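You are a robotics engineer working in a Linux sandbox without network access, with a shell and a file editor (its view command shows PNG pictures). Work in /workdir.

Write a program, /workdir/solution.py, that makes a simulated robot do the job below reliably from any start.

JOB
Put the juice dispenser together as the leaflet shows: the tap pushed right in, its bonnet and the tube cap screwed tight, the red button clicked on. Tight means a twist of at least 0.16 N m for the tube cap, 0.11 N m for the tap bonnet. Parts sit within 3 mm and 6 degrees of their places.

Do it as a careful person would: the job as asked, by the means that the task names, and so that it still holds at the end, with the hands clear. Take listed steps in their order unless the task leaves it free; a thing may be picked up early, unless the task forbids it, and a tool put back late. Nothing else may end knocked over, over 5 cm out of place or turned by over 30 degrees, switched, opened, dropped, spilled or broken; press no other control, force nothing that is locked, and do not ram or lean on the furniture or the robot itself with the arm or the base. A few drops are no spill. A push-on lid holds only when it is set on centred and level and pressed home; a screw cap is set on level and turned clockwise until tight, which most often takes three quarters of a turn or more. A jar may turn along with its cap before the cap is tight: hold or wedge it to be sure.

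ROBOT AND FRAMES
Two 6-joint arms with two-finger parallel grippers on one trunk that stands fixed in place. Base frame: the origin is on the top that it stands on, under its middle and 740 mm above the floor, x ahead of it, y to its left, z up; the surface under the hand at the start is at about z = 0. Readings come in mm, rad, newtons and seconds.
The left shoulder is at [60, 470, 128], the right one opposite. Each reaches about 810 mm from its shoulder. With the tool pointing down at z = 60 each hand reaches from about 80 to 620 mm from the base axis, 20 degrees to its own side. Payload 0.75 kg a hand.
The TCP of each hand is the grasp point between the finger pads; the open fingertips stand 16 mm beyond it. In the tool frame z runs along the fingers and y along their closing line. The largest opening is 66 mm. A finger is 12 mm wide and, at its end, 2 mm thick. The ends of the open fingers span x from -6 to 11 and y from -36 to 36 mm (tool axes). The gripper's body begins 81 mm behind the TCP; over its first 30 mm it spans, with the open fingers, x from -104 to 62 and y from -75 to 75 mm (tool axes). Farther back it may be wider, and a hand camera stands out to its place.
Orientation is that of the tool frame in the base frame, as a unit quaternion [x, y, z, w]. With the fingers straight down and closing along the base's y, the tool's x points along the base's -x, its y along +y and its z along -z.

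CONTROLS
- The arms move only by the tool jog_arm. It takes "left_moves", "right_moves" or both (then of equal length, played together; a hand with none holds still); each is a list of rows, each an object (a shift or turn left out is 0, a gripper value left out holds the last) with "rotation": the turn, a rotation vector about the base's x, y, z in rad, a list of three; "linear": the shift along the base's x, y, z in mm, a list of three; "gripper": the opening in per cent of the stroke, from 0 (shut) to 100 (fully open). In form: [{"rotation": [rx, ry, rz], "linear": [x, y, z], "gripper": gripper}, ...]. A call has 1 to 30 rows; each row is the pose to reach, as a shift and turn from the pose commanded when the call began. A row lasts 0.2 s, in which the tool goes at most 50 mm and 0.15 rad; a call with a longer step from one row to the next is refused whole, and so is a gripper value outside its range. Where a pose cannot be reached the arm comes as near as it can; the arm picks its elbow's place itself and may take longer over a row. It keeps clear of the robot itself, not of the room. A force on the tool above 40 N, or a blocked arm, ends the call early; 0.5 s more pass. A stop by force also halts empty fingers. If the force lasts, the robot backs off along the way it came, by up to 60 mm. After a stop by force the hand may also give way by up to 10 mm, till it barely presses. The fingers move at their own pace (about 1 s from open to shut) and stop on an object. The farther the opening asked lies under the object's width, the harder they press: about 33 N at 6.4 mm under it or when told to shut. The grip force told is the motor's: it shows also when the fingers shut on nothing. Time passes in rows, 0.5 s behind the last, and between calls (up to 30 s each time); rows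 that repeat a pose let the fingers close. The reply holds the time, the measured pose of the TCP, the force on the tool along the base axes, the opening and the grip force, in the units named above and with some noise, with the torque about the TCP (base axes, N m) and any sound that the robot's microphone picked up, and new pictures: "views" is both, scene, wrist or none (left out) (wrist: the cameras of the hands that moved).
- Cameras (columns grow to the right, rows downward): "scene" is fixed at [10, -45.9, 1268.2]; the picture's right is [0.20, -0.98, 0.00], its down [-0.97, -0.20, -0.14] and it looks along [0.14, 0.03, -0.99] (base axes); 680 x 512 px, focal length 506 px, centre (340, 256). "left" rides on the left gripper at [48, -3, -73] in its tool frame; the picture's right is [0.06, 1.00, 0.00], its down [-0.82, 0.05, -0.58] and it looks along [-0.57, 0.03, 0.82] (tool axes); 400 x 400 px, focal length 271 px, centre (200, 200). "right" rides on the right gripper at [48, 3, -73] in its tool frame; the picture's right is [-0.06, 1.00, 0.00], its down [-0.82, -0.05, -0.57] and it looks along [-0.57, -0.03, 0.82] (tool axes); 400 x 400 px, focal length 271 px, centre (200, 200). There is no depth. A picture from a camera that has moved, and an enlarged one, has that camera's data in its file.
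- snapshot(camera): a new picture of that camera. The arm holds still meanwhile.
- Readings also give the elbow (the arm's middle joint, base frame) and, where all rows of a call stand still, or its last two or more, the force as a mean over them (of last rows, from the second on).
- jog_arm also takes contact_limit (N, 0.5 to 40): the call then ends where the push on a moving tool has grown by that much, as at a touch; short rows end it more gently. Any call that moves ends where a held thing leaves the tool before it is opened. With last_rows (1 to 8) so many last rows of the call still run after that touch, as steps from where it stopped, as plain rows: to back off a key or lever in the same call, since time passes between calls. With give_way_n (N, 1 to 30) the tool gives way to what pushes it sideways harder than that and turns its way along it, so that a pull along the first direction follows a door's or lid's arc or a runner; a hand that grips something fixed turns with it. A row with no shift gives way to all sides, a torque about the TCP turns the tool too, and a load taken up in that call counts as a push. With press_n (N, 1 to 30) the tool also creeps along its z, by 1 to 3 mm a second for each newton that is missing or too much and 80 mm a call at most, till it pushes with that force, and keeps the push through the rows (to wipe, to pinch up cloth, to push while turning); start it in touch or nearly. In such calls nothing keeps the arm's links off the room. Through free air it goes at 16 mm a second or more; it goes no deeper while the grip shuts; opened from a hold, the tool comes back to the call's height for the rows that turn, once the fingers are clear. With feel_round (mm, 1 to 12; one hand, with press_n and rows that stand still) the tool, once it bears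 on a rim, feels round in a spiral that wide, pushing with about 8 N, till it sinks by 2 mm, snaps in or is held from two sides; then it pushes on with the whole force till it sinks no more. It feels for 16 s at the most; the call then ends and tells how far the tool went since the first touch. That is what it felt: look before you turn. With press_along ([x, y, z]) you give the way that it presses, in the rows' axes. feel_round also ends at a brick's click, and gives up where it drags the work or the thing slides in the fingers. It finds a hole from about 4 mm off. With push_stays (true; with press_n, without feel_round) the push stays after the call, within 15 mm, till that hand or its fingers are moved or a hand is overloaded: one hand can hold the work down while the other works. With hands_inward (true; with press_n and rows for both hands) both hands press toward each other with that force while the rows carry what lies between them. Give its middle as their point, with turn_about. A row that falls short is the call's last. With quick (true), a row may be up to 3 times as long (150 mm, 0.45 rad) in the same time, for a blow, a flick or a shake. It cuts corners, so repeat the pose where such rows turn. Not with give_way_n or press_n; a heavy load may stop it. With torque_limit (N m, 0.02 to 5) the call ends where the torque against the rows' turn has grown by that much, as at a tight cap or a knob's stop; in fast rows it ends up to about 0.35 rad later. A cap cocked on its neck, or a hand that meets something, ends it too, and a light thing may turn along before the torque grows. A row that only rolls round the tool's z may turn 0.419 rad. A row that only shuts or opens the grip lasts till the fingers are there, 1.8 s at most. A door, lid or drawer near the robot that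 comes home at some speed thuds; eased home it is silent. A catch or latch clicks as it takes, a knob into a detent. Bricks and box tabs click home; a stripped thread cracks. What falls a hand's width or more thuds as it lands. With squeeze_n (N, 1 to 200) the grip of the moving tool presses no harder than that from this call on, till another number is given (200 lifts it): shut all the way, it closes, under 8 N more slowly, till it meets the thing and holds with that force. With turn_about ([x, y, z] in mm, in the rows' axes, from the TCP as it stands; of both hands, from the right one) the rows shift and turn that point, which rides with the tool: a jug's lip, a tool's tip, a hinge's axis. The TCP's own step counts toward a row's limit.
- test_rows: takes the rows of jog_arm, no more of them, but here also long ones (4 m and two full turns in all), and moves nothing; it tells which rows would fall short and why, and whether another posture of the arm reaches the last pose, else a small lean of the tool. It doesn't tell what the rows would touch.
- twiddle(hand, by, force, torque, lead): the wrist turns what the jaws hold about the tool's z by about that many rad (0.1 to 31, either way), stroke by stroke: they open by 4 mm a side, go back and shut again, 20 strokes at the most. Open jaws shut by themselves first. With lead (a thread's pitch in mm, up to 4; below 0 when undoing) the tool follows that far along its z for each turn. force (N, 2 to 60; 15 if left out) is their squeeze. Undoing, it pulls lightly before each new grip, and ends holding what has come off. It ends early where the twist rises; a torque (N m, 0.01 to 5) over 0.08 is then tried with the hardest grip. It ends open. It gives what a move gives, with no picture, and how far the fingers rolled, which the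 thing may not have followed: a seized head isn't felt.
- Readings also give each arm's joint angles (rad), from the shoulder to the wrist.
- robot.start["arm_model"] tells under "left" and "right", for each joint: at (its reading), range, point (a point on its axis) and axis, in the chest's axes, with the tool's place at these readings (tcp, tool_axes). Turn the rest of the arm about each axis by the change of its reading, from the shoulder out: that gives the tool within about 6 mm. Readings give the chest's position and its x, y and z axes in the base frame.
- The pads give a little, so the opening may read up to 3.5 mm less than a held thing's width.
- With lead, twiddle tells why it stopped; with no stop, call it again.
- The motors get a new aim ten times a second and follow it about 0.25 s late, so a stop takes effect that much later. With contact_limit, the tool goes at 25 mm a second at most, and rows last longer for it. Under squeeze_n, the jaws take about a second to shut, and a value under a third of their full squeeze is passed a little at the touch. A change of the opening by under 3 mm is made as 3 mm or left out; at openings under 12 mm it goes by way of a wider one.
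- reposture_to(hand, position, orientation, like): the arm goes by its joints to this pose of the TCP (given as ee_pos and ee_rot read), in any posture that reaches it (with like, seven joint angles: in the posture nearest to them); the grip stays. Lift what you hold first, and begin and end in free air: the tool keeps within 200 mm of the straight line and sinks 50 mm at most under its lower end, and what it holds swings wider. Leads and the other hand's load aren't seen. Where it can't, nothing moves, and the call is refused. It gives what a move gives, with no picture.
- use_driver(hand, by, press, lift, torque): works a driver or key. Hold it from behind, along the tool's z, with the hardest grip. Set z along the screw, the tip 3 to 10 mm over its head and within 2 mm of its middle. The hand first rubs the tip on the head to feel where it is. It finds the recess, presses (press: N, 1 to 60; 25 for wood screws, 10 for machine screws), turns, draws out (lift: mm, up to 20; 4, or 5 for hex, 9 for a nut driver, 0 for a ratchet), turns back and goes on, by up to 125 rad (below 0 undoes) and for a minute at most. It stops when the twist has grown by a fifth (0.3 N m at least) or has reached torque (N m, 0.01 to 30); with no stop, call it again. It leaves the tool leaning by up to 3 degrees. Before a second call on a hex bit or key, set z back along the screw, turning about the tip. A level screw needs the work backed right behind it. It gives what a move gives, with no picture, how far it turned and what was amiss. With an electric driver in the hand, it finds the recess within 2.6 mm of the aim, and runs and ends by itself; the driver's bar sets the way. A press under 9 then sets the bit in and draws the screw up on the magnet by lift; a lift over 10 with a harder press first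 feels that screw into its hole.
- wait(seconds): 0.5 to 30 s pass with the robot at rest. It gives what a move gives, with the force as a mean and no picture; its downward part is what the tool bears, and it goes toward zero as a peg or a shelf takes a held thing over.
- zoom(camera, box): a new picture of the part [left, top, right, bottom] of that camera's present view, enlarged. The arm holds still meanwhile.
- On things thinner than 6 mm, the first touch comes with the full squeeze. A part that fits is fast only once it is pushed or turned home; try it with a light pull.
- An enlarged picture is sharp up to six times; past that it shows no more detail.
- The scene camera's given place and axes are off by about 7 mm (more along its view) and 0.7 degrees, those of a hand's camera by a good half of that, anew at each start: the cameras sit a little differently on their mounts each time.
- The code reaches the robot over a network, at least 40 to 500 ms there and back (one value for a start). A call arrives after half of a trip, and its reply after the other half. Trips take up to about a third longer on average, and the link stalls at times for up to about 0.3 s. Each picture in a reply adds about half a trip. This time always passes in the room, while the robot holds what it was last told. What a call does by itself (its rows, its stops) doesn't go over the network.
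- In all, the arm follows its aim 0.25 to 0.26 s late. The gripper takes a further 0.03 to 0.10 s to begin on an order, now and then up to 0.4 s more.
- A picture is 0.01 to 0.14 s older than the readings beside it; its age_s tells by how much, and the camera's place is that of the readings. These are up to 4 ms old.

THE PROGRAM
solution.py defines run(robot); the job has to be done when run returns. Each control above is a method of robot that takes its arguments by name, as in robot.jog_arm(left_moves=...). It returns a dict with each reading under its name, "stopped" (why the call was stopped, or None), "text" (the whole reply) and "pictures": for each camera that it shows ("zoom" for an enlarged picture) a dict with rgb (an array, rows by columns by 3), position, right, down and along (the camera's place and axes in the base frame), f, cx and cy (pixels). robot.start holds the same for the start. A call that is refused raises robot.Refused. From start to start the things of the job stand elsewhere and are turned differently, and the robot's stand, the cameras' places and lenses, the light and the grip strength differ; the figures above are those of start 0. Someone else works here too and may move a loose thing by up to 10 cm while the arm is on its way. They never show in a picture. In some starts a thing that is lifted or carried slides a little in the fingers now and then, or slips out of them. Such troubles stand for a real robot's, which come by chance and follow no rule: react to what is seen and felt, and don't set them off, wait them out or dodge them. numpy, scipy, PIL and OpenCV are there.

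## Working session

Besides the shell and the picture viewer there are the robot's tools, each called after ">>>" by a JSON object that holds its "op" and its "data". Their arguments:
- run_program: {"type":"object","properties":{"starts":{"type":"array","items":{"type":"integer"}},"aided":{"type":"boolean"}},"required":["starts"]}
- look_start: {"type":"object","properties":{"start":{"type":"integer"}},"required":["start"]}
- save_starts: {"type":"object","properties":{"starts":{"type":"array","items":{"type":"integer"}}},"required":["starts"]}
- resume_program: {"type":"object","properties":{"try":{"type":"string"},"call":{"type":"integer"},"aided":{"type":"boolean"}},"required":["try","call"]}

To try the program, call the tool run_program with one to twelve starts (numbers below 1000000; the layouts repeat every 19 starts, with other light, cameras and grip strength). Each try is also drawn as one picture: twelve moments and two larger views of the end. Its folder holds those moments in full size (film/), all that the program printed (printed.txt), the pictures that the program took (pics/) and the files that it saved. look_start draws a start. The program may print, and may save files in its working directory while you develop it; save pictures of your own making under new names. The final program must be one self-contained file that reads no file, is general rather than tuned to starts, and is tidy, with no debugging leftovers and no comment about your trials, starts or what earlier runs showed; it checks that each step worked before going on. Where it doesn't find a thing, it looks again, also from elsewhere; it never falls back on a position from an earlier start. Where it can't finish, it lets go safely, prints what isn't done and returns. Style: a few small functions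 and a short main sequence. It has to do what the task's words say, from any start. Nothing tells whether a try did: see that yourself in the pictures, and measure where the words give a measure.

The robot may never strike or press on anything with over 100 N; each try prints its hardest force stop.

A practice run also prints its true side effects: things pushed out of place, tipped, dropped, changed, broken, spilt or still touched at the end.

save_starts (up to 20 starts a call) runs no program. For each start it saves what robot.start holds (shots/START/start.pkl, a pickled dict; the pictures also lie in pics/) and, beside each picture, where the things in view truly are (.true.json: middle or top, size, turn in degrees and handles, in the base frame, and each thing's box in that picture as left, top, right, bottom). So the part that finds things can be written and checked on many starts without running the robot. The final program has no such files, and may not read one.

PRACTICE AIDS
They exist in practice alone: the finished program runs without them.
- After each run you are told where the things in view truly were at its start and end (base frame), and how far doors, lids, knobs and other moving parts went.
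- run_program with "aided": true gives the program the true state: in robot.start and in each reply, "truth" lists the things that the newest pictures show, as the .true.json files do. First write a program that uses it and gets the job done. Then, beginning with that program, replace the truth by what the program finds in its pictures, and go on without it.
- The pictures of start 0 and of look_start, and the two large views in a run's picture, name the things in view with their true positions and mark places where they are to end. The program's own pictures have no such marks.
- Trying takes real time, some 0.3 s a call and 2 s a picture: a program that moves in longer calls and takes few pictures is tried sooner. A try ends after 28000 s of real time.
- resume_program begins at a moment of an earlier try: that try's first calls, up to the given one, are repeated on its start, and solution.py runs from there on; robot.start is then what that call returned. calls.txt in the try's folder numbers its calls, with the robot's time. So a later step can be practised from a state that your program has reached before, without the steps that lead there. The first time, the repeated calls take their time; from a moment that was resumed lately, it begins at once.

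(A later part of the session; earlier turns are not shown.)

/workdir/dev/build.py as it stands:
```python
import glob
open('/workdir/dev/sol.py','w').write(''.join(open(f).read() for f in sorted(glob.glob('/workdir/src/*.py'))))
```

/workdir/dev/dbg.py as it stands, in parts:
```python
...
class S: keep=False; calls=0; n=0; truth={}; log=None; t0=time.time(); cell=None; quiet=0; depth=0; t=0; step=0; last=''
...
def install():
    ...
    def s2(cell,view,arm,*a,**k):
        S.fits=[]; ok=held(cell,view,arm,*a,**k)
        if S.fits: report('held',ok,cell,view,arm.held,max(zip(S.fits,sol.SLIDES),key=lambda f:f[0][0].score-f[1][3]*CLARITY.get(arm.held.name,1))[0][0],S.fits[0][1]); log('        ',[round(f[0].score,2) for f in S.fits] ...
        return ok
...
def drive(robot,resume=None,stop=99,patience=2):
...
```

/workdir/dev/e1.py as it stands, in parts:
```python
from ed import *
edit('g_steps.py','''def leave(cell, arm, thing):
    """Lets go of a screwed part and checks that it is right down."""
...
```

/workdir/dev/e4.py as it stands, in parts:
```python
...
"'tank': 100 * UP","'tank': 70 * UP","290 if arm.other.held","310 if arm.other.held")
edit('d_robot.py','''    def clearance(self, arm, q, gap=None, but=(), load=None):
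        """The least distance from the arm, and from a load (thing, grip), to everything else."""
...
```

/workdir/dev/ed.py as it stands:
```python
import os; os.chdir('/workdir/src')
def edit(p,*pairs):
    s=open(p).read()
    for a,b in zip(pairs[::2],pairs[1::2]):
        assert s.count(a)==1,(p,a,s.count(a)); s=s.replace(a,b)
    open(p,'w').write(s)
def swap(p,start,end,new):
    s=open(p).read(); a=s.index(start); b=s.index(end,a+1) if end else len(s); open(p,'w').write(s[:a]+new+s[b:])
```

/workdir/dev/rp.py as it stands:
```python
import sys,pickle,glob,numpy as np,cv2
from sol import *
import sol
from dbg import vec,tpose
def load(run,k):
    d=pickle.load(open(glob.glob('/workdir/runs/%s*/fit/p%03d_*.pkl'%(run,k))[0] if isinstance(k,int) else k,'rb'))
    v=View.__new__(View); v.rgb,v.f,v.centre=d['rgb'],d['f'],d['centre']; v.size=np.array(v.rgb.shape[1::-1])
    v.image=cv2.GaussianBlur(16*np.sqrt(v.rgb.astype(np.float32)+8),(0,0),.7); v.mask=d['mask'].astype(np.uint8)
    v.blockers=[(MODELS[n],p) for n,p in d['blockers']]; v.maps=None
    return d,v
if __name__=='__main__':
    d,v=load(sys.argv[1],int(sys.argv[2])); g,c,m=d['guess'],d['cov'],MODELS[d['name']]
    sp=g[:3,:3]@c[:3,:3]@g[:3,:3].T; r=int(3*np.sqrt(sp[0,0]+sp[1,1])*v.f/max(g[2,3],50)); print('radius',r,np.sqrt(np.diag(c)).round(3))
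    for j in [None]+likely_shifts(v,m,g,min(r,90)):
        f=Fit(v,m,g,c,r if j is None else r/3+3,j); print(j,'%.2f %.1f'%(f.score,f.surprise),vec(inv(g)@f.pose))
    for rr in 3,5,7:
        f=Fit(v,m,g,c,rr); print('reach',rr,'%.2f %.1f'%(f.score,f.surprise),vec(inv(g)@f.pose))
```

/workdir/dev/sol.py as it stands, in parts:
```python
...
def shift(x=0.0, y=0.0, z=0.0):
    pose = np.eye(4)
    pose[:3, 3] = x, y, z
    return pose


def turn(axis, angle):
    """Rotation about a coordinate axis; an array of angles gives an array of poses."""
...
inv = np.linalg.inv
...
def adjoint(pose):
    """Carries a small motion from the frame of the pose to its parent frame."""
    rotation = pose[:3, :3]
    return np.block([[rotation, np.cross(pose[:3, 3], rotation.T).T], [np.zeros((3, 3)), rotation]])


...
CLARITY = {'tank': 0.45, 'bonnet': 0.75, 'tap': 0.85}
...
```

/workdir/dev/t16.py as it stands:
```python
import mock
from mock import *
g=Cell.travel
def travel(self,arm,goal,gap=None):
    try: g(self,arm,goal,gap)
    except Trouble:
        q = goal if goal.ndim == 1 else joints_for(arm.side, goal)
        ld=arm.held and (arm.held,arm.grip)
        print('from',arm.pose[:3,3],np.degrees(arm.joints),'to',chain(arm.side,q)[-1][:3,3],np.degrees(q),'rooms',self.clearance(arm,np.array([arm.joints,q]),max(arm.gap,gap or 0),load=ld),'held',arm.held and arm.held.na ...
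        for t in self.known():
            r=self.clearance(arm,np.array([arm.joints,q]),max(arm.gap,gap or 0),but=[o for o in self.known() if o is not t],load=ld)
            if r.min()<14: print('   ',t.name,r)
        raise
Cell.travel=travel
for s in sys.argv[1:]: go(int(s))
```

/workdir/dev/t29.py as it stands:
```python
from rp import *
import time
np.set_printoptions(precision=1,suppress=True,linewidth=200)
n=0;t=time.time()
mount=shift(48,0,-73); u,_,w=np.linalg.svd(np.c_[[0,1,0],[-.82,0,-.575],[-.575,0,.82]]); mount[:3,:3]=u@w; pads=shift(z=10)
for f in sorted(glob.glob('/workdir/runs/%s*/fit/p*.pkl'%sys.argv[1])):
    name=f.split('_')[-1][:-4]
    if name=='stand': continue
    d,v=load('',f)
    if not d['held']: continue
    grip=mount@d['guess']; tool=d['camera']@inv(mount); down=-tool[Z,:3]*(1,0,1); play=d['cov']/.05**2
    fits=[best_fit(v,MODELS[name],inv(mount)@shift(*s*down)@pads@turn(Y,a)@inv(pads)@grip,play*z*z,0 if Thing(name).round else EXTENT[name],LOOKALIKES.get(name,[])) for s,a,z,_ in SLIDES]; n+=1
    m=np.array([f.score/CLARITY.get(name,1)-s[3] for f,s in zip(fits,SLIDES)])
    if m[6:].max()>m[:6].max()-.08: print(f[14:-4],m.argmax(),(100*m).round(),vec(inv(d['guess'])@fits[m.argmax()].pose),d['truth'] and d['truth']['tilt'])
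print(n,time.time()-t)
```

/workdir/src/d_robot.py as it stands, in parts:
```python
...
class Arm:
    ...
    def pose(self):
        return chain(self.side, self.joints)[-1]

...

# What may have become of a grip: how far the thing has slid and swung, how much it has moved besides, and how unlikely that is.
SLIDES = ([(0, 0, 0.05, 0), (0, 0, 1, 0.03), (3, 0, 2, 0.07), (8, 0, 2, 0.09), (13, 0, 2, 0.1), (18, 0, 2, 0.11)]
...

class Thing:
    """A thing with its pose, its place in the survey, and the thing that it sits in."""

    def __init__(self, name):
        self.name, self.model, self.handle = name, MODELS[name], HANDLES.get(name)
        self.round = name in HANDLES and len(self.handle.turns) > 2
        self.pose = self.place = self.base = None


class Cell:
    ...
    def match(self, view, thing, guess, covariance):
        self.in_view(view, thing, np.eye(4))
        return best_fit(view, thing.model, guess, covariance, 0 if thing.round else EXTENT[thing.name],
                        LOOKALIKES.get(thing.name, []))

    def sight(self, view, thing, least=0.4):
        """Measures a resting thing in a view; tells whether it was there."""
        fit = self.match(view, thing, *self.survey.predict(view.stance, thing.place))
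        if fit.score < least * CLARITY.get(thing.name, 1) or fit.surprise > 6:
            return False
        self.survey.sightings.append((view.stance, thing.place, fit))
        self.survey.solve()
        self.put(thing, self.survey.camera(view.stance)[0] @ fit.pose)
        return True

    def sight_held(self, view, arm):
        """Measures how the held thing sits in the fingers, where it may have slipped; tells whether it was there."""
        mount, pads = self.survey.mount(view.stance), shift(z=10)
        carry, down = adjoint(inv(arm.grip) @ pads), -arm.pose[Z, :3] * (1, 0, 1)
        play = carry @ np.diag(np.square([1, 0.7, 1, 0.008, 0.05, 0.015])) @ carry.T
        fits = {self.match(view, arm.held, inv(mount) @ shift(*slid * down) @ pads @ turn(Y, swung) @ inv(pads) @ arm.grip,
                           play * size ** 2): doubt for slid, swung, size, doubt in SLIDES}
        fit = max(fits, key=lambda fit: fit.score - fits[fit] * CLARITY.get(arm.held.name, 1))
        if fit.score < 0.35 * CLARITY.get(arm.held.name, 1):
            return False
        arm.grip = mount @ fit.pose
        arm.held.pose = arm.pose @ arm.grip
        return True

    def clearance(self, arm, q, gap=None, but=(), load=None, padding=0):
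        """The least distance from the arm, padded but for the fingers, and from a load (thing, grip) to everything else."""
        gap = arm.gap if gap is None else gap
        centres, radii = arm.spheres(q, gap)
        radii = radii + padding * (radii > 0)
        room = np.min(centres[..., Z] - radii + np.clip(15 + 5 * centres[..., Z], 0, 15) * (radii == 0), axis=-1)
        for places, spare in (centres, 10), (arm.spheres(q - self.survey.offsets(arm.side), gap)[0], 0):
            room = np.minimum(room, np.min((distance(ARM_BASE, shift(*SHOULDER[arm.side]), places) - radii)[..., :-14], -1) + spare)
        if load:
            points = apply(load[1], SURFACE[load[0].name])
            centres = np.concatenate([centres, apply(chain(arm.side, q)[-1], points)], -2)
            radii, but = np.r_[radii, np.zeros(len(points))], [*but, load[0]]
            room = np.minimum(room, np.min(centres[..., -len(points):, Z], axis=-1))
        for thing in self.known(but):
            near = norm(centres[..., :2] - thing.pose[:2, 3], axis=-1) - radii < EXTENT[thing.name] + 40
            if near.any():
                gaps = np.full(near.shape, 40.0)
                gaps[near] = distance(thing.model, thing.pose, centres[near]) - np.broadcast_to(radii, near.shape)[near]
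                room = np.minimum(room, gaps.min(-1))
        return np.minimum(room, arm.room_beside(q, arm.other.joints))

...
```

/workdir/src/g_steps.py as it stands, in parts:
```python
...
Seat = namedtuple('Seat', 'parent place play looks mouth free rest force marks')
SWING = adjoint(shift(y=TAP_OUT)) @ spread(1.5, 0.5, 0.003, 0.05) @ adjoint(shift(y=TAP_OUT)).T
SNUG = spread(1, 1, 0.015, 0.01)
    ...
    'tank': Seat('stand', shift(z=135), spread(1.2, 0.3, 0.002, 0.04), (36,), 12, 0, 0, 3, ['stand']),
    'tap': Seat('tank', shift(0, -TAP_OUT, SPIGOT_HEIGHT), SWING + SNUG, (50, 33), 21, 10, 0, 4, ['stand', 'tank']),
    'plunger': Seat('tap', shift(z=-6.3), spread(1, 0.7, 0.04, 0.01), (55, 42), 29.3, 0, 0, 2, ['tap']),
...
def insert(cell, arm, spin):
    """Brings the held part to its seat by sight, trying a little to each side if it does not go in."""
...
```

```bash
cd /workdir/dev; sed -e "s#fit/p\*.pkl#fit/p*_tap.pkl#" -e "s#^    if m\[6:\].*#    k=6+m[6:].argmax(); j=m[:6].argmax(); print(f[14:-4],j,'%.2f'%m[j],fits[j].count,k,'%.2f'%m[k],fits[k].count,vec(inv(d['guess'])@fits[k].pose))#" t29.py > t30.py; OMP_NUM_THREADS=1 python3 t30.py "0[78]"
```

```text
070_start58/fit/p076_tap 1 0.54 254 9 0.39 219 [ 0.8 -0.8  0.5  0.4  0.2 -1. ]
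070_start58/fit/p077_tap 1 0.58 256 9 0.41 221 [-0.4  0.2 -0.4  0.1 -0.4 -1.9]
070_start58/fit/p081_tap 2 0.84 283 8 0.74 283 [ 1.4  1.1 -0.2  0.1  0.4  0.9]
070_start58/fit/p082_tap 1 0.97 286 9 0.81 286 [-0.4 -0.3  0.1  0.1 -0.2  0.3]
070_start58/fit/p085_tap 1 0.93 285 9 0.79 286 [-0.3 -0.8  0.2 -0.1 -0.1  0.6]
070_start60/fit/p070_tap 2 0.72 295 7 0.73 296 [-1.4 -0.5 -0.9  1.  -0.6  1.1]
070_start60/fit/p071_tap 1 0.88 296 8 0.75 299 [ 0.2 -0.7 -0.8 -0.1 -0.3  0.5]
070_start60/fit/p074_tap 1 0.89 299 9 0.73 299 [-0.4  0.  -0.   0.   0.1 -0.2]
075_start76/fit/p112_tap 1 0.86 275 11 0.79 112 [ -0.1   1.3  -1.6   1.5   0.7 -53.2]
075_start76/fit/p113_tap 1 0.84 277 8 0.69 274 [ 0.3  0.   0.8 -0.2 -0.8  0. ]
075_start76/fit/p116_tap 1 0.84 274 11 0.61 121 [ -0.2   0.2  -0.2  -0.1  -0.1 -52.3]
075_start76/fit/p119_tap 1 0.79 207 11 0.69 124 [  0.9   0.   -0.    0.1   0.2 -51.8]
075_start76/fit/p120_tap 1 0.87 275 11 0.80 113 [  0.9   0.3  -0.5   0.3   0.4 -54.8]
075_start76/fit/p132_tap 1 0.87 274 11 0.76 123 [ -0.4   0.4  -0.4  -0.   -0.1 -52. ]
075_start76/fit/p133_tap 2 0.78 273 9 0.61 273 [ 0.6 -1.7  0.7 -1.8 -2.6 -2. ]
075_start76/fit/p136_tap 0 0.81 273 8 0.69 274 [ 0.2  0.1 -0.   0.1 -1.7  0.3]
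075_start76/fit/p139_tap 1 0.76 213 8 0.64 215 [-0.1  0.   0.2 -0.2 -1.5  0.1]
075_start76/fit/p140_tap 1 0.87 275 8 0.77 269 [ 0.9  0.7 -0.5  0.1 -1.  -0.2]
075_start81/fit/p109_tap 1 0.86 233 7 0.71 234 [-0.  -0.2 -0.5  0.6  0.1  0.8]
075_start81/fit/p110_tap 1 0.79 234 8 0.62 234 [-0.2  0.1  0.1  0.1  0.2 -0.2]
075_start81/fit/p114_tap 2 0.75 259 8 0.66 259 [ 1.6 -0.1 -1.2  0.8 -0.2  0.7]
075_start81/fit/p115_tap 2 0.58 254 8 0.51 254 [ 0.5  2.7  1.2  1.3 -1.9 -0.4]
075_start81/fit/p118_tap 1 0.65 254 7 0.54 258 [-0.1 -0.3 -0.2 -0.4 -3.2 -2.2]
075_start81/fit/p121_tap 1 0.62 260 7 0.55 258 [-0.4  0.1  0.1 -0.8 -3.5 -1.3]
075_start81/fit/p124_tap 1 0.66 259 7 0.57 259 [-0.2 -0.5  0.4 -0.5 -3.  -0. ]
075_start81/fit/p127_tap 1 0.62 262 7 0.54 261 [-0.5  0.4  0.5 -1.  -3.3 -0.8]
075_start81/fit/p130_tap 1 0.62 260 7 0.54 258 [-0.2 -0.5  0.3 -0.7 -3.3 -0.6]
075_start81/fit/p133_tap 0 0.63 261 7 0.51 259 [-0.4 -0.1  0.3 -0.8 -3.5 -1.1]
075_start81/fit/p136_tap 2 0.63 257 7 0.59 258 [ 0.   0.1  0.4 -0.8 -3.6 -0.1]
075_start81/fit/p139_tap 2 0.67 260 8 0.57 260 [-0.   0.2 -0.3  0.2 -2.3 -0.6]
075_start81/fit/p140_tap 1 0.71 261 8 0.54 262 [-0.1 -0.2  0.1 -0.  -0.8 -0.7]
075_start81/fit/p147_tap 1 0.58 260 8 0.45 264 [-0.7 -0.4 -0.4 -0.2 -0.7 -1. ]
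075_start81/fit/p148_tap 1 0.75 263 8 0.63 264 [-0.8  0.5  0.2  0.  -0.8 -0.4]
075_start81/fit/p151_tap 1 0.67 263 8 0.56 262 [-0.8 -0.1  0.1 -0.1 -0.6  0.3]
075_start87/fit/p076_tap 1 0.75 284 8 0.58 283 [-0.  -0.4 -0.4  0.9 -0.3  0.6]
075_start87/fit/p077_tap 1 0.77 283 8 0.61 283 [ 0.5 -0.6  0.1  0.1  0.4  0.6]
075_start87/fit/p081_tap 1 0.71 254 8 0.62 253 [-1.1  1.  -1.1  0.5 -0.7  0.7]
075_start87/fit/p082_tap 2 0.81 255 8 0.70 255 [-0.7 -0.3 -0.1  0.1 -1.1 -0.3]
075_start87/fit/p085_tap 1 0.81 253 9 0.66 253 [ 0.2  0.2  0.3 -0.1 -0.   0. ]
075_start88/fit/p092_tap 1 0.77 278 11 0.68 122 [  0.1  -0.1  -2.    0.6   1.1 -52.9]
075_start88/fit/p093_tap 2 0.77 280 9 0.66 281 [-0.9 -0.7 -0.1  0.2 -0.2 -0.3]
075_start88/fit/p096_tap 1 0.83 280 8 0.67 279 [ 0.3  0.1 -0.2 -0.1 -0.3  0.6]
075_start88/fit/p099_tap 1 0.82 278 8 0.63 280 [ 0.5  0.1  0.1  0.2 -0.3  1.2]
075_start88/fit/p102_tap 1 0.73 226 9 0.60 231 [-0.4 -0.3  0.1 -0.9  1.   0.2]
075_start88/fit/p103_tap 1 0.81 276 11 0.71 122 [  0.7   0.2   0.   -0.2   0.5 -53.1]
075_start88/fit/p110_tap 1 0.83 272 9 0.66 274 [ 0.   0.6 -0.6  0.7  0.7  0.2]
075_start88/fit/p111_tap 1 0.86 274 9 0.71 272 [-0.4 -0.3  0.1  0.2  0.1 -0.2]
075_start88/fit/p114_tap 0 0.86 273 9 0.70 274 [ 0.1 -0.1  0.  -0.2  0.5 -0. ]
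075_start88/fit/p117_tap 1 0.80 211 9 0.66 210 [-0.4 -0.  -0.1 -0.2  0.5 -1.2]
075_start88/fit/p118_tap 1 0.77 272 9 0.68 272 [ 0.8  0.8  0.2  0.6  1.1 -0.3]
075_start88/fit/p125_tap 2 0.77 268 8 0.68 267 [ 1.   1.2 -0.   0.5 -0.2  1.2]
075_start88/fit/p126_tap 1 0.82 266 9 0.70 272 [-1.  -0.  -0.  -0.1  0.1 -0.1]
075_start88/fit/p129_tap 1 0.80 269 9 0.67 272 [-0.5 -0.4 -0.1 -0.1 -0.2 -0.1]
075_start88/fit/p132_tap 1 0.81 272 9 0.69 274 [-0.6 -0.4 -0.2  0.  -0.  -0.1]
077_start78/fit/p086_tap 1 0.70 234 7 0.56 234 [-0.6 -0.1 -1.7  0.9  0.  -0.1]
077_start78/fit/p087_tap 1 0.72 232 9 0.58 231 [-0.1  0.6  0.4 -0.1 -0.2  0.4]
077_start78/fit/p090_tap 0 0.76 233 8 0.62 230 [-0.2  0.2 -0.1  0.   0.  -0. ]
077_start78/fit/p093_tap 1 0.75 230 9 0.60 231 [-0.2  0.  -0.  -0.1 -0.1  0.3]
077_start78/fit/p094_tap 2 0.73 236 7 0.63 239 [ 2.9  1.   0.5  0.2  1.6 -9.7]
077_start78/fit/p103_tap 1 0.61 231 7 0.55 231 [-1.3 -0.2 -0.9  0.6  0.6 -0.7]
077_start78/fit/p104_tap 1 0.73 229 8 0.60 229 [-0.5  0.1  0.2 -0.   0.2  0.9]
077_start78/fit/p107_tap 1 0.74 231 9 0.60 232 [ 0.   0.7  0.1 -0.2 -0.   0.1]
077_start78/fit/p110_tap 1 0.75 230 9 0.60 231 [-0.2 -0.5 -0.1  0.1 -0.1  0.4]
077_start78/fit/p111_tap 1 0.74 231 7 0.58 231 [ 0.3  0.1  0.  -0.1  0.2 -0.1]
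077_start78/fit/p120_tap 1 0.75 235 8 0.56 234 [ 0.3 -0.1 -0.3 -0.2  0.2 -0.9]
077_start78/fit/p121_tap 2 0.65 223 8 0.55 224 [ 2.7  1.7  0.7  0.9 -1.1 -0.5]
077_start78/fit/p124_tap 1 0.70 224 9 0.57 224 [ 0.6 -0.4 -0.   0.1 -0.3  0.1]
077_start78/fit/p127_tap 1 0.71 224 9 0.57 224 [ 0.5  0.3 -0.2 -0.1 -0.4  0.2]
077_start78/fit/p128_tap 1 0.77 223 7 0.60 226 [ 0.1 -0.4 -0.   0.   0.2  0. ]
077_start78/fit/p137_tap 1 0.69 232 8 0.58 231 [-1.  -0.9 -0.6  0.3  0.6 -0.5]
077_start78/fit/p138_tap 1 0.74 233 8 0.62 233 [-0.5  0.3 -0.2 -0.   0.4 -0.3]
077_start78/fit/p141_tap 1 0.71 231 8 0.58 232 [-0.4  0.  -0.2  0.1  0.4  0.4]
077_start78/fit/p144_tap 1 0.72 232 9 0.59 233 [-0.2  0.4 -0.2  0.   0.1  0.1]
077_start78/fit/p145_tap 2 0.71 223 9 0.59 223 [ 2.7  0.3  0.7 -0.1 -0.5 -0.8]
077_start78/fit/p154_tap 1 0.64 235 7 0.54 233 [-1.1 -0.7  0.1  0.2  0.5 -1.5]
077_start78/fit/p155_tap 2 0.73 233 7 0.62 233 [-1.   0.7  0.2  0.1  0.4  0.8]
077_start78/fit/p158_tap 1 0.78 232 8 0.63 232 [-0.1 -0.2  0.2 -0.   0.1  0.1]
077_start78/fit/p161_tap 1 0.80 232 9 0.65 231 [ 0.1  0.3 -0.6 -0.1 -0.2  0. ]
077_start78/fit/p162_tap 1 0.79 232 8 0.62 234 [ 0.3 -0.5  0.3 -0.1  0.2 -0.1]
077_start80/fit/p072_tap 1 0.76 221 9 0.59 219 [ 0.  -0.7 -1.4  1.5 -0.1 -0.6]
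077_start80/fit/p073_tap 1 0.78 221 9 0.60 222 [-0.   0.2 -0.3  0.  -0.1  0.1]
077_start80/fit/p096_tap 1 0.84 289 11 0.72 129 [  0.6   0.5  -0.4  -0.7   0.9 -53.9]
077_start80/fit/p097_tap 1 0.88 288 11 0.74 121 [  1.   -0.2  -0.   -0.1   0.6 -56.4]
077_start80/fit/p101_tap 1 0.79 292 11 0.77 117 [  1.3   1.2  -1.3   1.5   0.8 -62.8]
077_start80/fit/p102_tap 1 0.94 290 9 0.78 290 [-0.1  0.1  0.   0.4 -0.4  0.8]
077_start80/fit/p105_tap 1 0.93 288 9 0.78 288 [ 0.2 -0.1 -0.1 -0.2 -0.2  0.3]
077_start81/fit/p085_tap 1 0.78 234 8 0.63 233 [-0.3  0.3 -1.4  0.7  0.1  0.5]
077_start81/fit/p086_tap 2 0.71 230 9 0.61 230 [ 2.7  0.2  0.5  0.6 -3.   1.4]
077_start81/fit/p090_tap 1 0.78 262 8 0.65 260 [ 0.9 -0.3  0.1  0.1 -0.4  0.3]
077_start81/fit/p091_tap 2 0.72 260 9 0.62 259 [ 1.1  0.2 -0.2  0.4  0.3 -0.5]
077_start81/fit/p094_tap 1 0.78 258 8 0.63 258 [-0.2 -0.1  0.1  0.1 -0.6  0.5]
078_start78/fit/p074_tap 1 0.76 236 8 0.60 236 [-0.7 -0.9 -0.4  0.1  0.  -0. ]
078_start78/fit/p075_tap 2 0.76 231 8 0.65 231 [ 0.5  1.2  0.7 -1.   1.6  0.7]
078_start79/fit/p082_tap 1 0.77 292 9 0.61 292 [-0.1  0.6 -1.1  0.7  0.3  1. ]
078_start79/fit/p083_tap 1 0.79 292 9 0.64 292 [-0.1 -0.5  0.1 -0.2  0.3  0.1]
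078_start79/fit/p165_tap 2 0.70 289 8 0.60 291 [ 1.   0.6  0.4 -0.  -1.3  0.7]
078_start79/fit/p166_tap 1 0.69 292 9 0.56 291 [ 0.5  0.6  0.   0.4  0.5 -0.6]
078_start79/fit/p175_tap 1 0.69 289 6 0.54 290 [-0.6  1.4 -0.8  0.8 -1.   2.2]
078_start79/fit/p176_tap 2 0.72 290 9 0.62 291 [-1.1 -0.2 -1.  -0.2  0.4 -0.6]
078_start79/fit/p258_tap 2 0.67 295 8 0.59 292 [ 1.3  0.8  0.2  0.  -0.3  0.9]
078_start79/fit/p259_tap 1 0.74 294 10 0.60 294 [-0.2  0.1  0.5 -0.  -0.1 -2.1]
078_start79/fit/p268_tap 1 0.78 287 11 0.72 118 [ -1.    1.   -1.1   0.3   1.  -55.8]
078_start79/fit/p269_tap 1 0.78 286 11 0.70 127 [ -0.3  -0.3  -0.3  -0.5   0.4 -53.9]
078_start79/fit/p351_tap 3 0.66 289 8 0.61 286 [ 1.6  0.2  1.   0.1 -1.3  0. ]
078_start79/fit/p352_tap 2 0.68 286 9 0.59 287 [ 0.6  1.1 -0.2 -0.  -0.3 -1.9]
078_start79/fit/p361_tap 1 0.69 289 9 0.53 292 [ 0.   0.5 -0.5  0.2  0.2  1.5]
078_start79/fit/p362_tap 1 0.76 290 9 0.64 291 [-0.8 -0.4 -0.4 -0.  -0.  -0.2]
078_start79/fit/p444_tap 2 0.72 292 8 0.64 291 [ 1.1  1.1  1.  -0.3 -0.8  0.2]
078_start79/fit/p445_tap 1 0.71 289 9 0.59 289 [ 0.9  0.3 -0.1  0.  -0.2 -0.1]
078_start79/fit/p454_tap 1 0.73 291 6 0.55 292 [ 0.1  1.4 -1.2  1.3 -0.9  2.1]
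078_start79/fit/p455_tap 2 0.73 290 11 0.73 125 [  0.   -0.2  -0.3  -0.3   0.7 -62.7]
078_start79/fit/p537_tap 2 0.69 293 8 0.62 293 [ 1.4  1.2  1.3  0.3 -1.1 -0.1]
078_start79/fit/p538_tap 2 0.67 290 8 0.58 292 [ 2.   0.8  0.2  0.1 -0.3  1.6]
078_start82/fit/p079_tap 1 0.80 272 11 0.67 123 [  1.4   0.6  -1.4  -0.5   1.3 -50. ]
078_start82/fit/p080_tap 1 0.82 274 11 0.71 117 [  1.8   0.9  -0.2  -0.5   0.7 -52.2]
078_start82/fit/p084_tap 1 0.85 233 7 0.72 235 [-0.9  0.2  0.   0.   0.   0.6]
078_start82/fit/p085_tap 1 0.79 234 8 0.64 233 [-0.3  0.4 -0.5 -0.3  0.2  0.4]
080_start102/fit/p093_tap 1 0.88 260 11 0.86 104 [  0.7   1.2  -1.3   0.5   0.8 -51.9]
080_start102/fit/p094_tap 1 0.94 257 8 0.80 256 [ 0.4 -0.1  0.1  0.  -0.6 -0.3]
080_start103/fit/p100_tap 1 0.79 226 9 0.62 224 [ 0.4 -0.1 -0.2 -0.2  0.2  1.2]
080_start103/fit/p101_tap 2 0.70 216 9 0.60 216 [ 2.1  1.1  0.5  1.8 -1.5 -2.4]
080_start103/fit/p105_tap 1 0.85 288 7 0.69 291 [-0.7  0.2 -0.7  0.6  0.4  0.4]
080_start103/fit/p106_tap 2 0.93 287 8 0.83 287 [ 1.  -0.6  0.6  0.5  2.5 -1.3]
080_start105/fit/p079_tap 1 0.71 231 8 0.61 232 [-0.5  1.3 -0.8  0.2  0.2  1.2]
080_start105/fit/p080_tap 1 0.78 231 8 0.63 234 [-0.4  0.1  0.4 -0.1 -0.   0.3]
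080_start105/fit/p090_tap 1 0.96 261 7 0.80 260 [ 0.1 -0.2 -0.  -0.   0.2  0.7]
080_start105/fit/p091_tap 1 0.97 260 7 0.80 260 [ 0.2 -0.4 -0.1 -0.1  0.4 -0.1]
080_start105/fit/p095_tap 1 0.96 262 10 0.79 262 [ 0.3  0.1 -0.8  0.3  0.2  0.5]
080_start105/fit/p096_tap 1 0.95 263 7 0.80 260 [-0.  -0.5 -0.2 -0.3 -0.6 -0.2]
080_start108/fit/p110_tap 1 0.85 296 8 0.73 297 [ 0.6  0.4 -0.   0.6 -0.7  0.9]
080_start108/fit/p111_tap 0 0.91 295 9 0.75 295 [-0.1  0.2 -0.1  0.  -0.   0. ]
131 412.3868968486786
```

```bash
cd /workdir/dev; cat > /tmp/e.py <<'E'
from ed import *
swap('d_robot.py',"# What may have become of a grip","\n\nclass Thing","""# What may have become of a grip: how far the thing has slid, how much it has moved besides, and how unlikely that is.
SLIDES = (0, 0.05, 0), (0, 1, 0.03), (3, 2, 0.07), (8, 2, 0.09), (13, 2, 0.1), (18, 2, 0.11)
# How it may have swung between the pads.
PADS = shift(z=10)
SWINGS = PADS @ turn(Y, np.array([-0.7, -0.45, -0.22, 0.22, 0.45, 0.7])) @ inv(PADS)
""")
swap('d_robot.py',"    def sight_held","    def clearance",'''    def sight_held(self, view, arm):
        """Measures how the held thing sits in the fingers, where it may have slipped; tells whether it was there."""
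        mount, carry, clarity = self.survey.mount(view.stance), adjoint(inv(arm.grip) @ PADS), CLARITY.get(arm.held.name, 1)
        play = carry @ np.diag(np.square([1, 0.7, 1, 0.008, 0.05, 0.015])) @ carry.T
        down = -arm.pose[Z, :3] * (1, 0, 1)
        for grips, least in ([arm.grip], 0.35), (SWINGS @ arm.grip, 0.45):
            fits = {self.match(view, arm.held, inv(mount) @ shift(*slid * down) @ grip, play * size ** 2): doubt
                    for grip in grips for slid, size, doubt in SLIDES}
            fit = max(fits, key=lambda fit: fit.score - fits[fit] * clarity)
            if fit.score > least * clarity:
                arm.grip = mount @ fit.pose
                arm.held.pose = arm.pose @ arm.grip
                return True
        return False

''')
edit('d_robot.py',"def sight(self, view, thing, least=0.4):","def sight(self, view, thing):","if fit.score < least * CLARITY.get(thing.name, 1) or","if fit.score < 0.4 * CLARITY.get(thing.name, 1) or")
edit('g_steps.py',"SWING = adjoint","TANK_PLAY = adjoint","SWING + SNUG","TANK_PLAY + SNUG")
E
PYTHONPATH=. python3 /tmp/e.py; sed -i 's/max(zip(S.fits,sol.SLIDES),key=lambda f:f\[0\]\[0\].score-f\[1\]\[3\]/max(zip(S.fits,sol.SLIDES*7),key=lambda f:f[0][0].score-f[1][2]/' dbg.py; grep -c "SLIDES\*7" dbg.py; python3 build.py
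cat > full.py <<'E'
import sys; sys.path.insert(0,'/workdir/dev')
from dbg import *
def run(robot):
    S.keep=True; drive(robot,patience=12)
E
cp full.py ../solution.py; OMP_NUM_THREADS=1 timeout 500 python3 t16.py 14 2>&1 | tail -5
```

```text
1
14 36s grid:l lean 0 ->(100,220) block:l lean 8 ->(240,240) d d pan:l lean 32 q6 -6 sl 0.19 rm 10 | grid:l lean 32 q6 -22 sl 0.13 rm 9 | block:l lean 8 q6 -26 sl 0.44 rm 22 | | tank:l lean 8 eye (11,-53) (-25,-45) (49,-34) q6 -18 sl 0.43 rm 30 | tap:r lean 0 ->(100,-140) tap:l lean 24 eye (14,-38) (-34,-38) (-19,2) q6 73 sl 0.32 rm 42 | plunger:r lean 16 q6 150 sl 0.33 rm 19 | bonnet:r lean 16 q6 34 sl 0.37 rm 19 | rolls 123..37 | button:r lean 16 q6 149 sl 0.34 rm 22 | tube:r lean 40 q6 151 sl 0.31 rm 23 | cap:r lean 32 q6 147 sl 0.37 rm 18 | rolls 160..-160 | rolls 123..37 | lid:r lean 40 q6 148 sl 0.31 rm 32 |
```

>>> {"op": "run_program", "data": {"starts": [109,110,111,112], "aided": true}}

```text
start 109: the program ran to its end; ended at 2381 s after 1181 calls; force stops 0; side effects: none; picture: runs/085_start109/film.png
truly, at the start (base frame, mm): dispenser stand middle [269.0, -43.0, 74.0], turned -85.0 degrees; drip pan middle [344.0, 381.0, 8.0], turned -143.0 degrees; drip grid middle [107.0, 125.0, 11.0], turned 68.0 degrees; cooling block middle [223.0, 166.0, 11.0], turned 90.0 degrees; juice tank middle [410.0, 187.0, 60.0], turned 43.0 degrees; tap body middle [68.0, -171.0, 12.0], turned 151.0 degrees; valve plunger middle [201.0, -357.0, 35.0], turned -92.0 degrees; ice tube middle [409.0, -200.0, 60.0], turned -179.0 degrees; tank lid middle [351.0, -351.0, 24.0], turned -2.0 degrees; tap bonnet middle [249.0, -226.0, 8.0], turned -167.0 degrees; tap button middle [331.0, -503.0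, 8.0], turned 84.0 degrees; tube cap middle [341.0, -228.0, 8.0], turned -107.0 degrees; leaflet middle [568.0, -354.0, 133.0], turned -89.0 degrees; tap holder middle [223.0, -323.0, 14.0], turned -92.0 degrees
truly, at the end (base frame, mm): dispenser stand middle [219.0, 64.0, 74.0], turned -94.0 degrees; drip pan middle [142.0, 69.0, 14.0], turned 87.0 degrees; drip grid middle [142.0, 70.0, 21.0], turned 86.0 degrees; cooling block middle [263.0, 62.0, 123.0], turned 86.0 degrees; juice tank middle [252.0, 61.0, 195.0], turned -95.0 degrees; tap body middle [164.0, 68.0, 150.0], turned -95.0 degrees; ice tube middle [263.0, 60.0, 199.0], turned 85.0 degrees; tank lid middle [263.0, 59.0, 272.0], turned -116.0 degrees; tap bonnet middle [141.0, 70.0, 174.0], turned 8.0 degrees; tap button middle [140.0, 70.0, 196.0], turned -11.0 degrees; tube cap middle [263.0, 60.0, 255.0], turned -119.0 degrees
pan: the stand is not where it was

start 110: the program ran to its end; ended at 1997 s after 1148 calls; force stops 0; side effects: none; picture: runs/085_start110/film.png
truly, at the start (base frame, mm): dispenser stand middle [306.0, 50.0, 74.0], turned -90.0 degrees; drip pan middle [266.0, 395.0, 8.0], turned -150.0 degrees; drip grid middle [411.0, 517.0, 11.0], turned 132.0 degrees; cooling block middle [4.0, 175.0, 11.0], turned -100.0 degrees; juice tank middle [473.0, 233.0, 60.0], turned -109.0 degrees; tap body middle [124.0, -95.0, 12.0], turned 170.0 degrees; valve plunger middle [204.0, -280.0, 35.0], turned -89.0 degrees; ice tube middle [349.0, -135.0, 60.0], turned 125.0 degrees; tank lid middle [353.0, -270.0, 24.0], turned -87.0 degrees; tap bonnet middle [118.0, -8.0, 8.0], turned 118.0 degrees; tap button middle [12.0, -243.0, 8.0], turned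 55.0 degrees; tube cap middle [220.0, -87.0, 8.0], turned -173.0 degrees; tap holder middle [225.0, -245.0, 14.0], turned -89.0 degrees; leaflet middle [550.0, -274.0, 133.0], turned -90.0 degrees
truly, at the end (base frame, mm): dispenser stand middle [209.0, 60.0, 74.0], turned -89.0 degrees; drip pan middle [131.0, 59.0, 14.0], turned 91.0 degrees; drip grid middle [130.0, 58.0, 21.0], turned -89.0 degrees; cooling block middle [253.0, 62.0, 123.0], turned -88.0 degrees; juice tank middle [242.0, 62.0, 195.0], turned -89.0 degrees; tap body middle [153.0, 60.0, 150.0], turned -89.0 degrees; ice tube middle [253.0, 62.0, 199.0], turned -168.0 degrees; tank lid middle [253.0, 63.0, 272.0], turned 45.0 degrees; tap bonnet middle [131.0, 59.0, 174.0], turned 13.0 degrees; tap button middle [130.0, 60.0, 196.0], turned -114.0 degrees; tube cap middle [253.0, 62.0, 255.0], turned -129.0 degrees

start 111: the program ran to its end; ended at 2419 s after 1297 calls; force stops 0; side effects: none; picture: runs/085_start111/film.png
truly, at the start (base frame, mm): dispenser stand middle [215.0, -18.0, 74.0], turned -103.0 degrees; drip pan middle [481.0, 12.0, 8.0], turned -77.0 degrees; drip grid middle [195.0, 154.0, 11.0], turned 150.0 degrees; cooling block middle [174.0, 347.0, 11.0], turned -171.0 degrees; juice tank middle [375.0, 314.0, 60.0], turned -27.0 degrees; tap body middle [367.0, -488.0, 12.0], turned 29.0 degrees; valve plunger middle [135.0, -342.0, 35.0], turned -112.0 degrees; ice tube middle [467.0, -103.0, 60.0], turned -118.0 degrees; tank lid middle [360.0, -320.0, 24.0], turned -101.0 degrees; tap bonnet middle [168.0, -184.0, 8.0], turned 80.0 degrees; tap button middle [185.0, -425.0, 8.0], turned -87.0 degrees; tube cap middle [336.0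, -194.0, 8.0], turned -1.0 degrees; tap holder middle [167.0, -317.0, 14.0], turned -112.0 degrees; leaflet middle [565.0, -388.0, 133.0], turned -90.0 degrees
truly, at the end (base frame, mm): dispenser stand middle [203.0, 75.0, 74.0], turned -96.0 degrees; drip pan middle [125.0, 84.0, 14.0], turned -95.0 degrees; drip grid middle [124.0, 86.0, 21.0], turned 84.0 degrees; cooling block middle [247.0, 72.0, 123.0], turned -95.0 degrees; juice tank middle [236.0, 72.0, 195.0], turned -96.0 degrees; tap body middle [148.0, 81.0, 150.0], turned -96.0 degrees; ice tube middle [247.0, 71.0, 199.0], turned 162.0 degrees; tank lid middle [247.0, 70.0, 272.0], turned 43.0 degrees; tap bonnet middle [125.0, 83.0, 174.0], turned -95.0 degrees; tap button middle [124.0, 84.0, 196.0], turned 147.0 degrees; tube cap middle [247.0, 71.0, 255.0], turned 6.0 degrees
pan: the pan does not sit in its place
tank: the tank is not where it was
tank: stopped in row 7 (left hand): the held thing left the tool; the commanded pose is now the measured one

start 112: the program ran to its end; ended at 2783 s after 1574 calls; force stops 0; side effects: none; picture: runs/085_start112/film.png
truly, at the start (base frame, mm): dispenser stand middle [510.0, 62.0, 74.0], turned -88.0 degrees; drip pan middle [200.0, 231.0, 8.0], turned 42.0 degrees; drip grid middle [155.0, 16.0, 11.0], turned 84.0 degrees; cooling block middle [251.0, 441.0, 11.0], turned -33.0 degrees; juice tank middle [421.0, 279.0, 60.0], turned 141.0 degrees; tap body middle [297.0, 44.0, 12.0], turned -90.0 degrees; valve plunger middle [214.0, -275.0, 35.0], turned -96.0 degrees; ice tube middle [442.0, -169.0, 60.0], turned 143.0 degrees; tank lid middle [368.0, -388.0, 24.0], turned -3.0 degrees; tap bonnet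 middle [176.0, -137.0, 8.0], turned 158.0 degrees; tap button middle [95.0, -332.0, 8.0], turned -142.0 degrees; tube cap middle [332.0, -40.0, 8.0], turned -117.0 degrees; tap holder middle [238.0, -242.0, 14.0], turned -96.0 degrees; leaflet middle [629.0, -280.0, 133.0], turned -90.0 degrees
truly, at the end (base frame, mm): dispenser stand middle [211.0, 69.0, 74.0], turned -95.0 degrees; drip pan middle [133.0, 75.0, 14.0], turned 86.0 degrees; drip grid middle [133.0, 75.0, 21.0], turned -94.0 degrees; cooling block middle [255.0, 66.0, 123.0], turned -95.0 degrees; juice tank middle [243.0, 65.0, 195.0], turned -96.0 degrees; tap body middle [155.0, 74.0, 150.0], turned -96.0 degrees; ice tube middle [255.0, 64.0, 199.0], turned -174.0 degrees; tank lid middle [254.0, 64.0, 272.0], turned 163.0 degrees; tap bonnet middle [133.0, 76.0, 174.0], turned 109.0 degrees; tap button middle [132.0, 77.0, 196.0], turned 61.0 degrees; tube cap middle [255.0, 64.0, 255.0], turned -152.0 degrees
pan: the stand does not come within reach
```

```bash
cd /workdir/dev; ./sm 085 20; ./lg 085_start109 "STEP 0" "STEP 1" | grep -v "held ok\|^ \[" | cut -c1-150 | head -70
```

```text
## 085_start109 END #1181 t2381 real 2622
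 1   s0 XXXX drag raised: the stand is not where it was 
## 085_start110 END #1148 t1996 real 2255
 1   s0 enter False
 1   s1 enter False
## 085_start111 END #1297 t2418 real 2650
 1   s0 XXXX fit raised: the pan does not sit in its place 
 1   s4 XXXX pick raised: the tank is not where it was 
 1   s4   !! #401 STOP: stopped in row 7 (left hand): the held thing left the tool; the commanded pose is now the meas
 1   s4 XXXX insert raised: stopped in row 7 (left hand): the held thing left the tool; the commanded pose is now the measured one 
 2   s10 enter False
## 085_start112 END #1574 t2783 real 3106
=== STEP 0 fit the drip pan #60 t176
> move_aside grid #60 t176
-> move grid #60 t176
--> pick left grid #60 t176
 fit 12 rest ok l grid score 0.86 n 402 sur 0.2 moved [0.5 0.1 -0.1 0. 0. -0.1] vs truth [1.7 5.9 -0. 0. 0. 0.8]
 fit 13 rest ok l grid score 0.82 n 484 sur 0.3 moved [-0. -0.1 -0.1 0. 0.1 -0. ] vs truth [1.6 5.8 -0.1 0.1 0.1 0.8]
--> put_down left #70 t217
---> release left #77 t230
 fit 16 rest ok l grid score 0.88 n 428 sur 0.3 moved [-0.7 -0.5 0.1 0.1 0.1 -0.1] vs truth [1.8 5.4 0. 0. 0.1 0.9]
> move_aside block #82 t241
-> move block #82 t241
--> pick left block #82 t241
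 fit 17 rest ok l block score 0.91 n 97 sur 0.7 moved [0.2 -0.7 -0.6 0. 0. 0.1] vs truth [4.8 4.9 -0.4 0.1 0. 0.1]
 fit 18 rest ok l block score 0.93 n 123 sur 0.6 moved [-0.5 0.1 -0.5 0.1 0.1 -0. ] vs truth [4.3 5. -0.8 0.1 0.1 0.1]
--> put_down left #92 t257
---> release left #99 t268
 fit 21 rest ok l block score 0.92 n 107 sur 0.6 moved [0.3 0.4 -0.4 0.1 -0.1 0. ] vs truth [7.3 0.5 -0.4 0.1 -0.1 1. ]
> drag left stand #104 t278
 fit 22 rest ok l stand score 0.70 n 348 sur 0.6 moved [-0.1 0.1 0.2 0.2 0. -0.2] vs truth [-5.7 -3.7 0. -0. 0.1 -0. ]
 fit 23 rest ok l stand score 0.81 n 588 sur 2.7 moved [24.4 -6. 0.3 -0.2 -0.3 1.2] vs truth [-5. -3.3 0.3 -0.2 -0.3 0.2]
> drag left stand #131 t313
 fit 24 rest ok l stand score 0.71 n 347 sur 0.8 moved [-0.8 -0.1 -0.1 0.1 0.3 -0.1] vs truth [-5.8 -3.3 0.2 -0.1 -0. 0.1]
 fit 25 rest ok l stand score 0.77 n 588 sur 1.8 moved [15. -6. 0.3 -0.1 -0.2 -0. ] vs truth [-5.1 -4.4 0.5 -0.1 -0.2 0.1]
> drag left stand #151 t340
 fit 26 rest FAIL l stand score 0.10 n 191 sur 1.8 moved [7.3 7.6 -0. -0.1 -0. 2.7] vs truth [-66.5 -56.1 0.5 -0.2 -0.3 0.8]
XXXX drag raised: the stand is not where it was ['drag', 'spot']
> recover #154 t350
 fit 27 rest FAIL l stand score 0.18 n 512 sur 3.9 moved [4. 39.1 0.1 -0. -0. -0.4] vs truth [-68.7 -24.5 0.5 -0.1 -0.3 -2.4]
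 fit 28 rest FAIL l stand score 0.20 n 475 sur 4.3 moved [30.9 28.6 0.4 0.1 0.2 5.3] vs truth [-42.2 -35.9 0.9 -0. -0. 3.3]
-> find stand #165 t379
--> search #176 t415
 search stand [332.5 -60.6 0.1] yaw -86 err [-3.7 5.3 0.1]
=== STEP 0 fit the drip pan #176 t415
> drag left stand #176 t415
 fit 29 rest ok l stand score 0.68 n 302 sur 0.9 moved [0.2 -0.1 0.1 0.1 0.3 -0.1] vs truth [-5.4 -3.4 0.2 -0.1 0.1 0. ]
 fit 30 rest ok l stand score 0.84 n 558 sur 1.5 moved [5. -10. 0.2 -0.2 0. -10.4] vs truth [-4.1 -4.7 0.4 -0.2 -0. -0.1]
> drag left stand #203 t458
 fit 31 rest ok l stand score 0.68 n 237 sur 0.6 moved [-0. 0. 0.1 0.2 0.1 0.1] vs truth [-4.1 -4.7 0.5 0. 0.1 0. ]
 fit 32 rest ok l stand score 0.82 n 606 sur 1.4 moved [2.4 -9.9 0.4 0. -0.1 -8.7] vs truth [-3.6 -5.3 0.9 0. -0.1 0.3]
> drag left stand #231 t494
 fit 33 rest ok l stand score 0.71 n 212 sur 0.9 moved [-0.8 -0.2 -0. -0.3 0. -0.1] vs truth [-4.4 -5.5 0.9 -0.3 -0. 0.2]
 fit 34 rest ok l stand score 0.82 n 636 sur 0.6 moved [0.8 3. -0. -0.2 -0. 1.3] vs truth [-5.2 -4.5 0.9 -0.1 -0. 0.7]
> fit pan #258 t540
-> fetch pan #258 t540
--> pick left pan #258 t540
 fit 35 rest ok l pan score 0.73 n 318 sur 1.5 moved [0.7 -0.4 -0.5 0.2 -0.4 -0.4] vs truth [2.8 -8.4 -0.4 0.6 0.2 180. ]
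 fit 36 rest ok l pan score 0.81 n 328 sur 0.9 moved [-0. -0.4 -0.1 0.2 -0.2 0. ] vs truth [2.8 -8. -0.5 -0.9 -0.5 -180. ]
-> insert left #267 t554
 fit 39 rest ok l stand score 0.75 n 122 sur 0.9 moved [0.3 -0.2 -0.5 0. -0.2 0.1] vs truth [-4.9 -4.7 0.5 -0.1 -0.2 0.8]
 fit 41 rest ok l stand score 0.64 n 112 sur 0.7 moved [0.3 0. -0.4 0. -0.2 -0. ] vs truth [-4.7 -4.5 0.5 -0.1 -0.2 0.8]
--> enter left #275 t572
--< enter True
-> release left #282 t581
-> is_seated left pan #285 t585
 fit 42 rest ok l stand score 0.74 n 289 sur 0.7 moved [0.1 0. 0.1 -0.1 0.2 -0. ] vs truth [-4.9 -4.5 0.9 -0.2 0.1 0.7]
 fit 43 rest ok l pan score 0.70 n 292 sur 1.2 moved [1.1 -0.4 0.2 1.7 0.4 0.4] vs truth [5.1 3.8 2.8 0.5 -2.5 -179.2]
 fit 44 rest ok l stand score 0.82 n 311 sur 1.1 moved [0.1 0.3 0.7 0.2 -0. 0.2] vs truth [-5.1 -4.3 1.3 0. -0.1 1. ]
 fit 45 rest ok l pan score 0.73 n 286 sur 2.4 moved [-1.2 -0.1 -2.1 -1. -0.1 0.4] vs truth [6.2 3.9 0.8 0.4 -1. -178.8]
 fit 46 rest ok l stand score 0.85 n 358 sur 0.5 moved [-0.2 -0.2 0.3 0. 0. 0. ] vs truth [-5.2 -4.6 1.1 -0.1 -0.1 0.8]
 fit 47 rest ok l pan score 0.67 n 294 sur 3.0 moved [0.4 -0.6 -0.3 -1.5 -0.2 -0.1] vs truth [5.3 4.6 1.1 0. 1.2 -179.1]
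 misfit [0.3 0.4 0.4 0.4]
 TRUTH pan [141.0, 67.0, 14.0] yaw 86.0 tilt 0 [6.0, 22.0] in seat [2.4 -0.2 0. -0. -0. -180. ]
-< is_seated True
CHECKPOINT ck1 call 294
```

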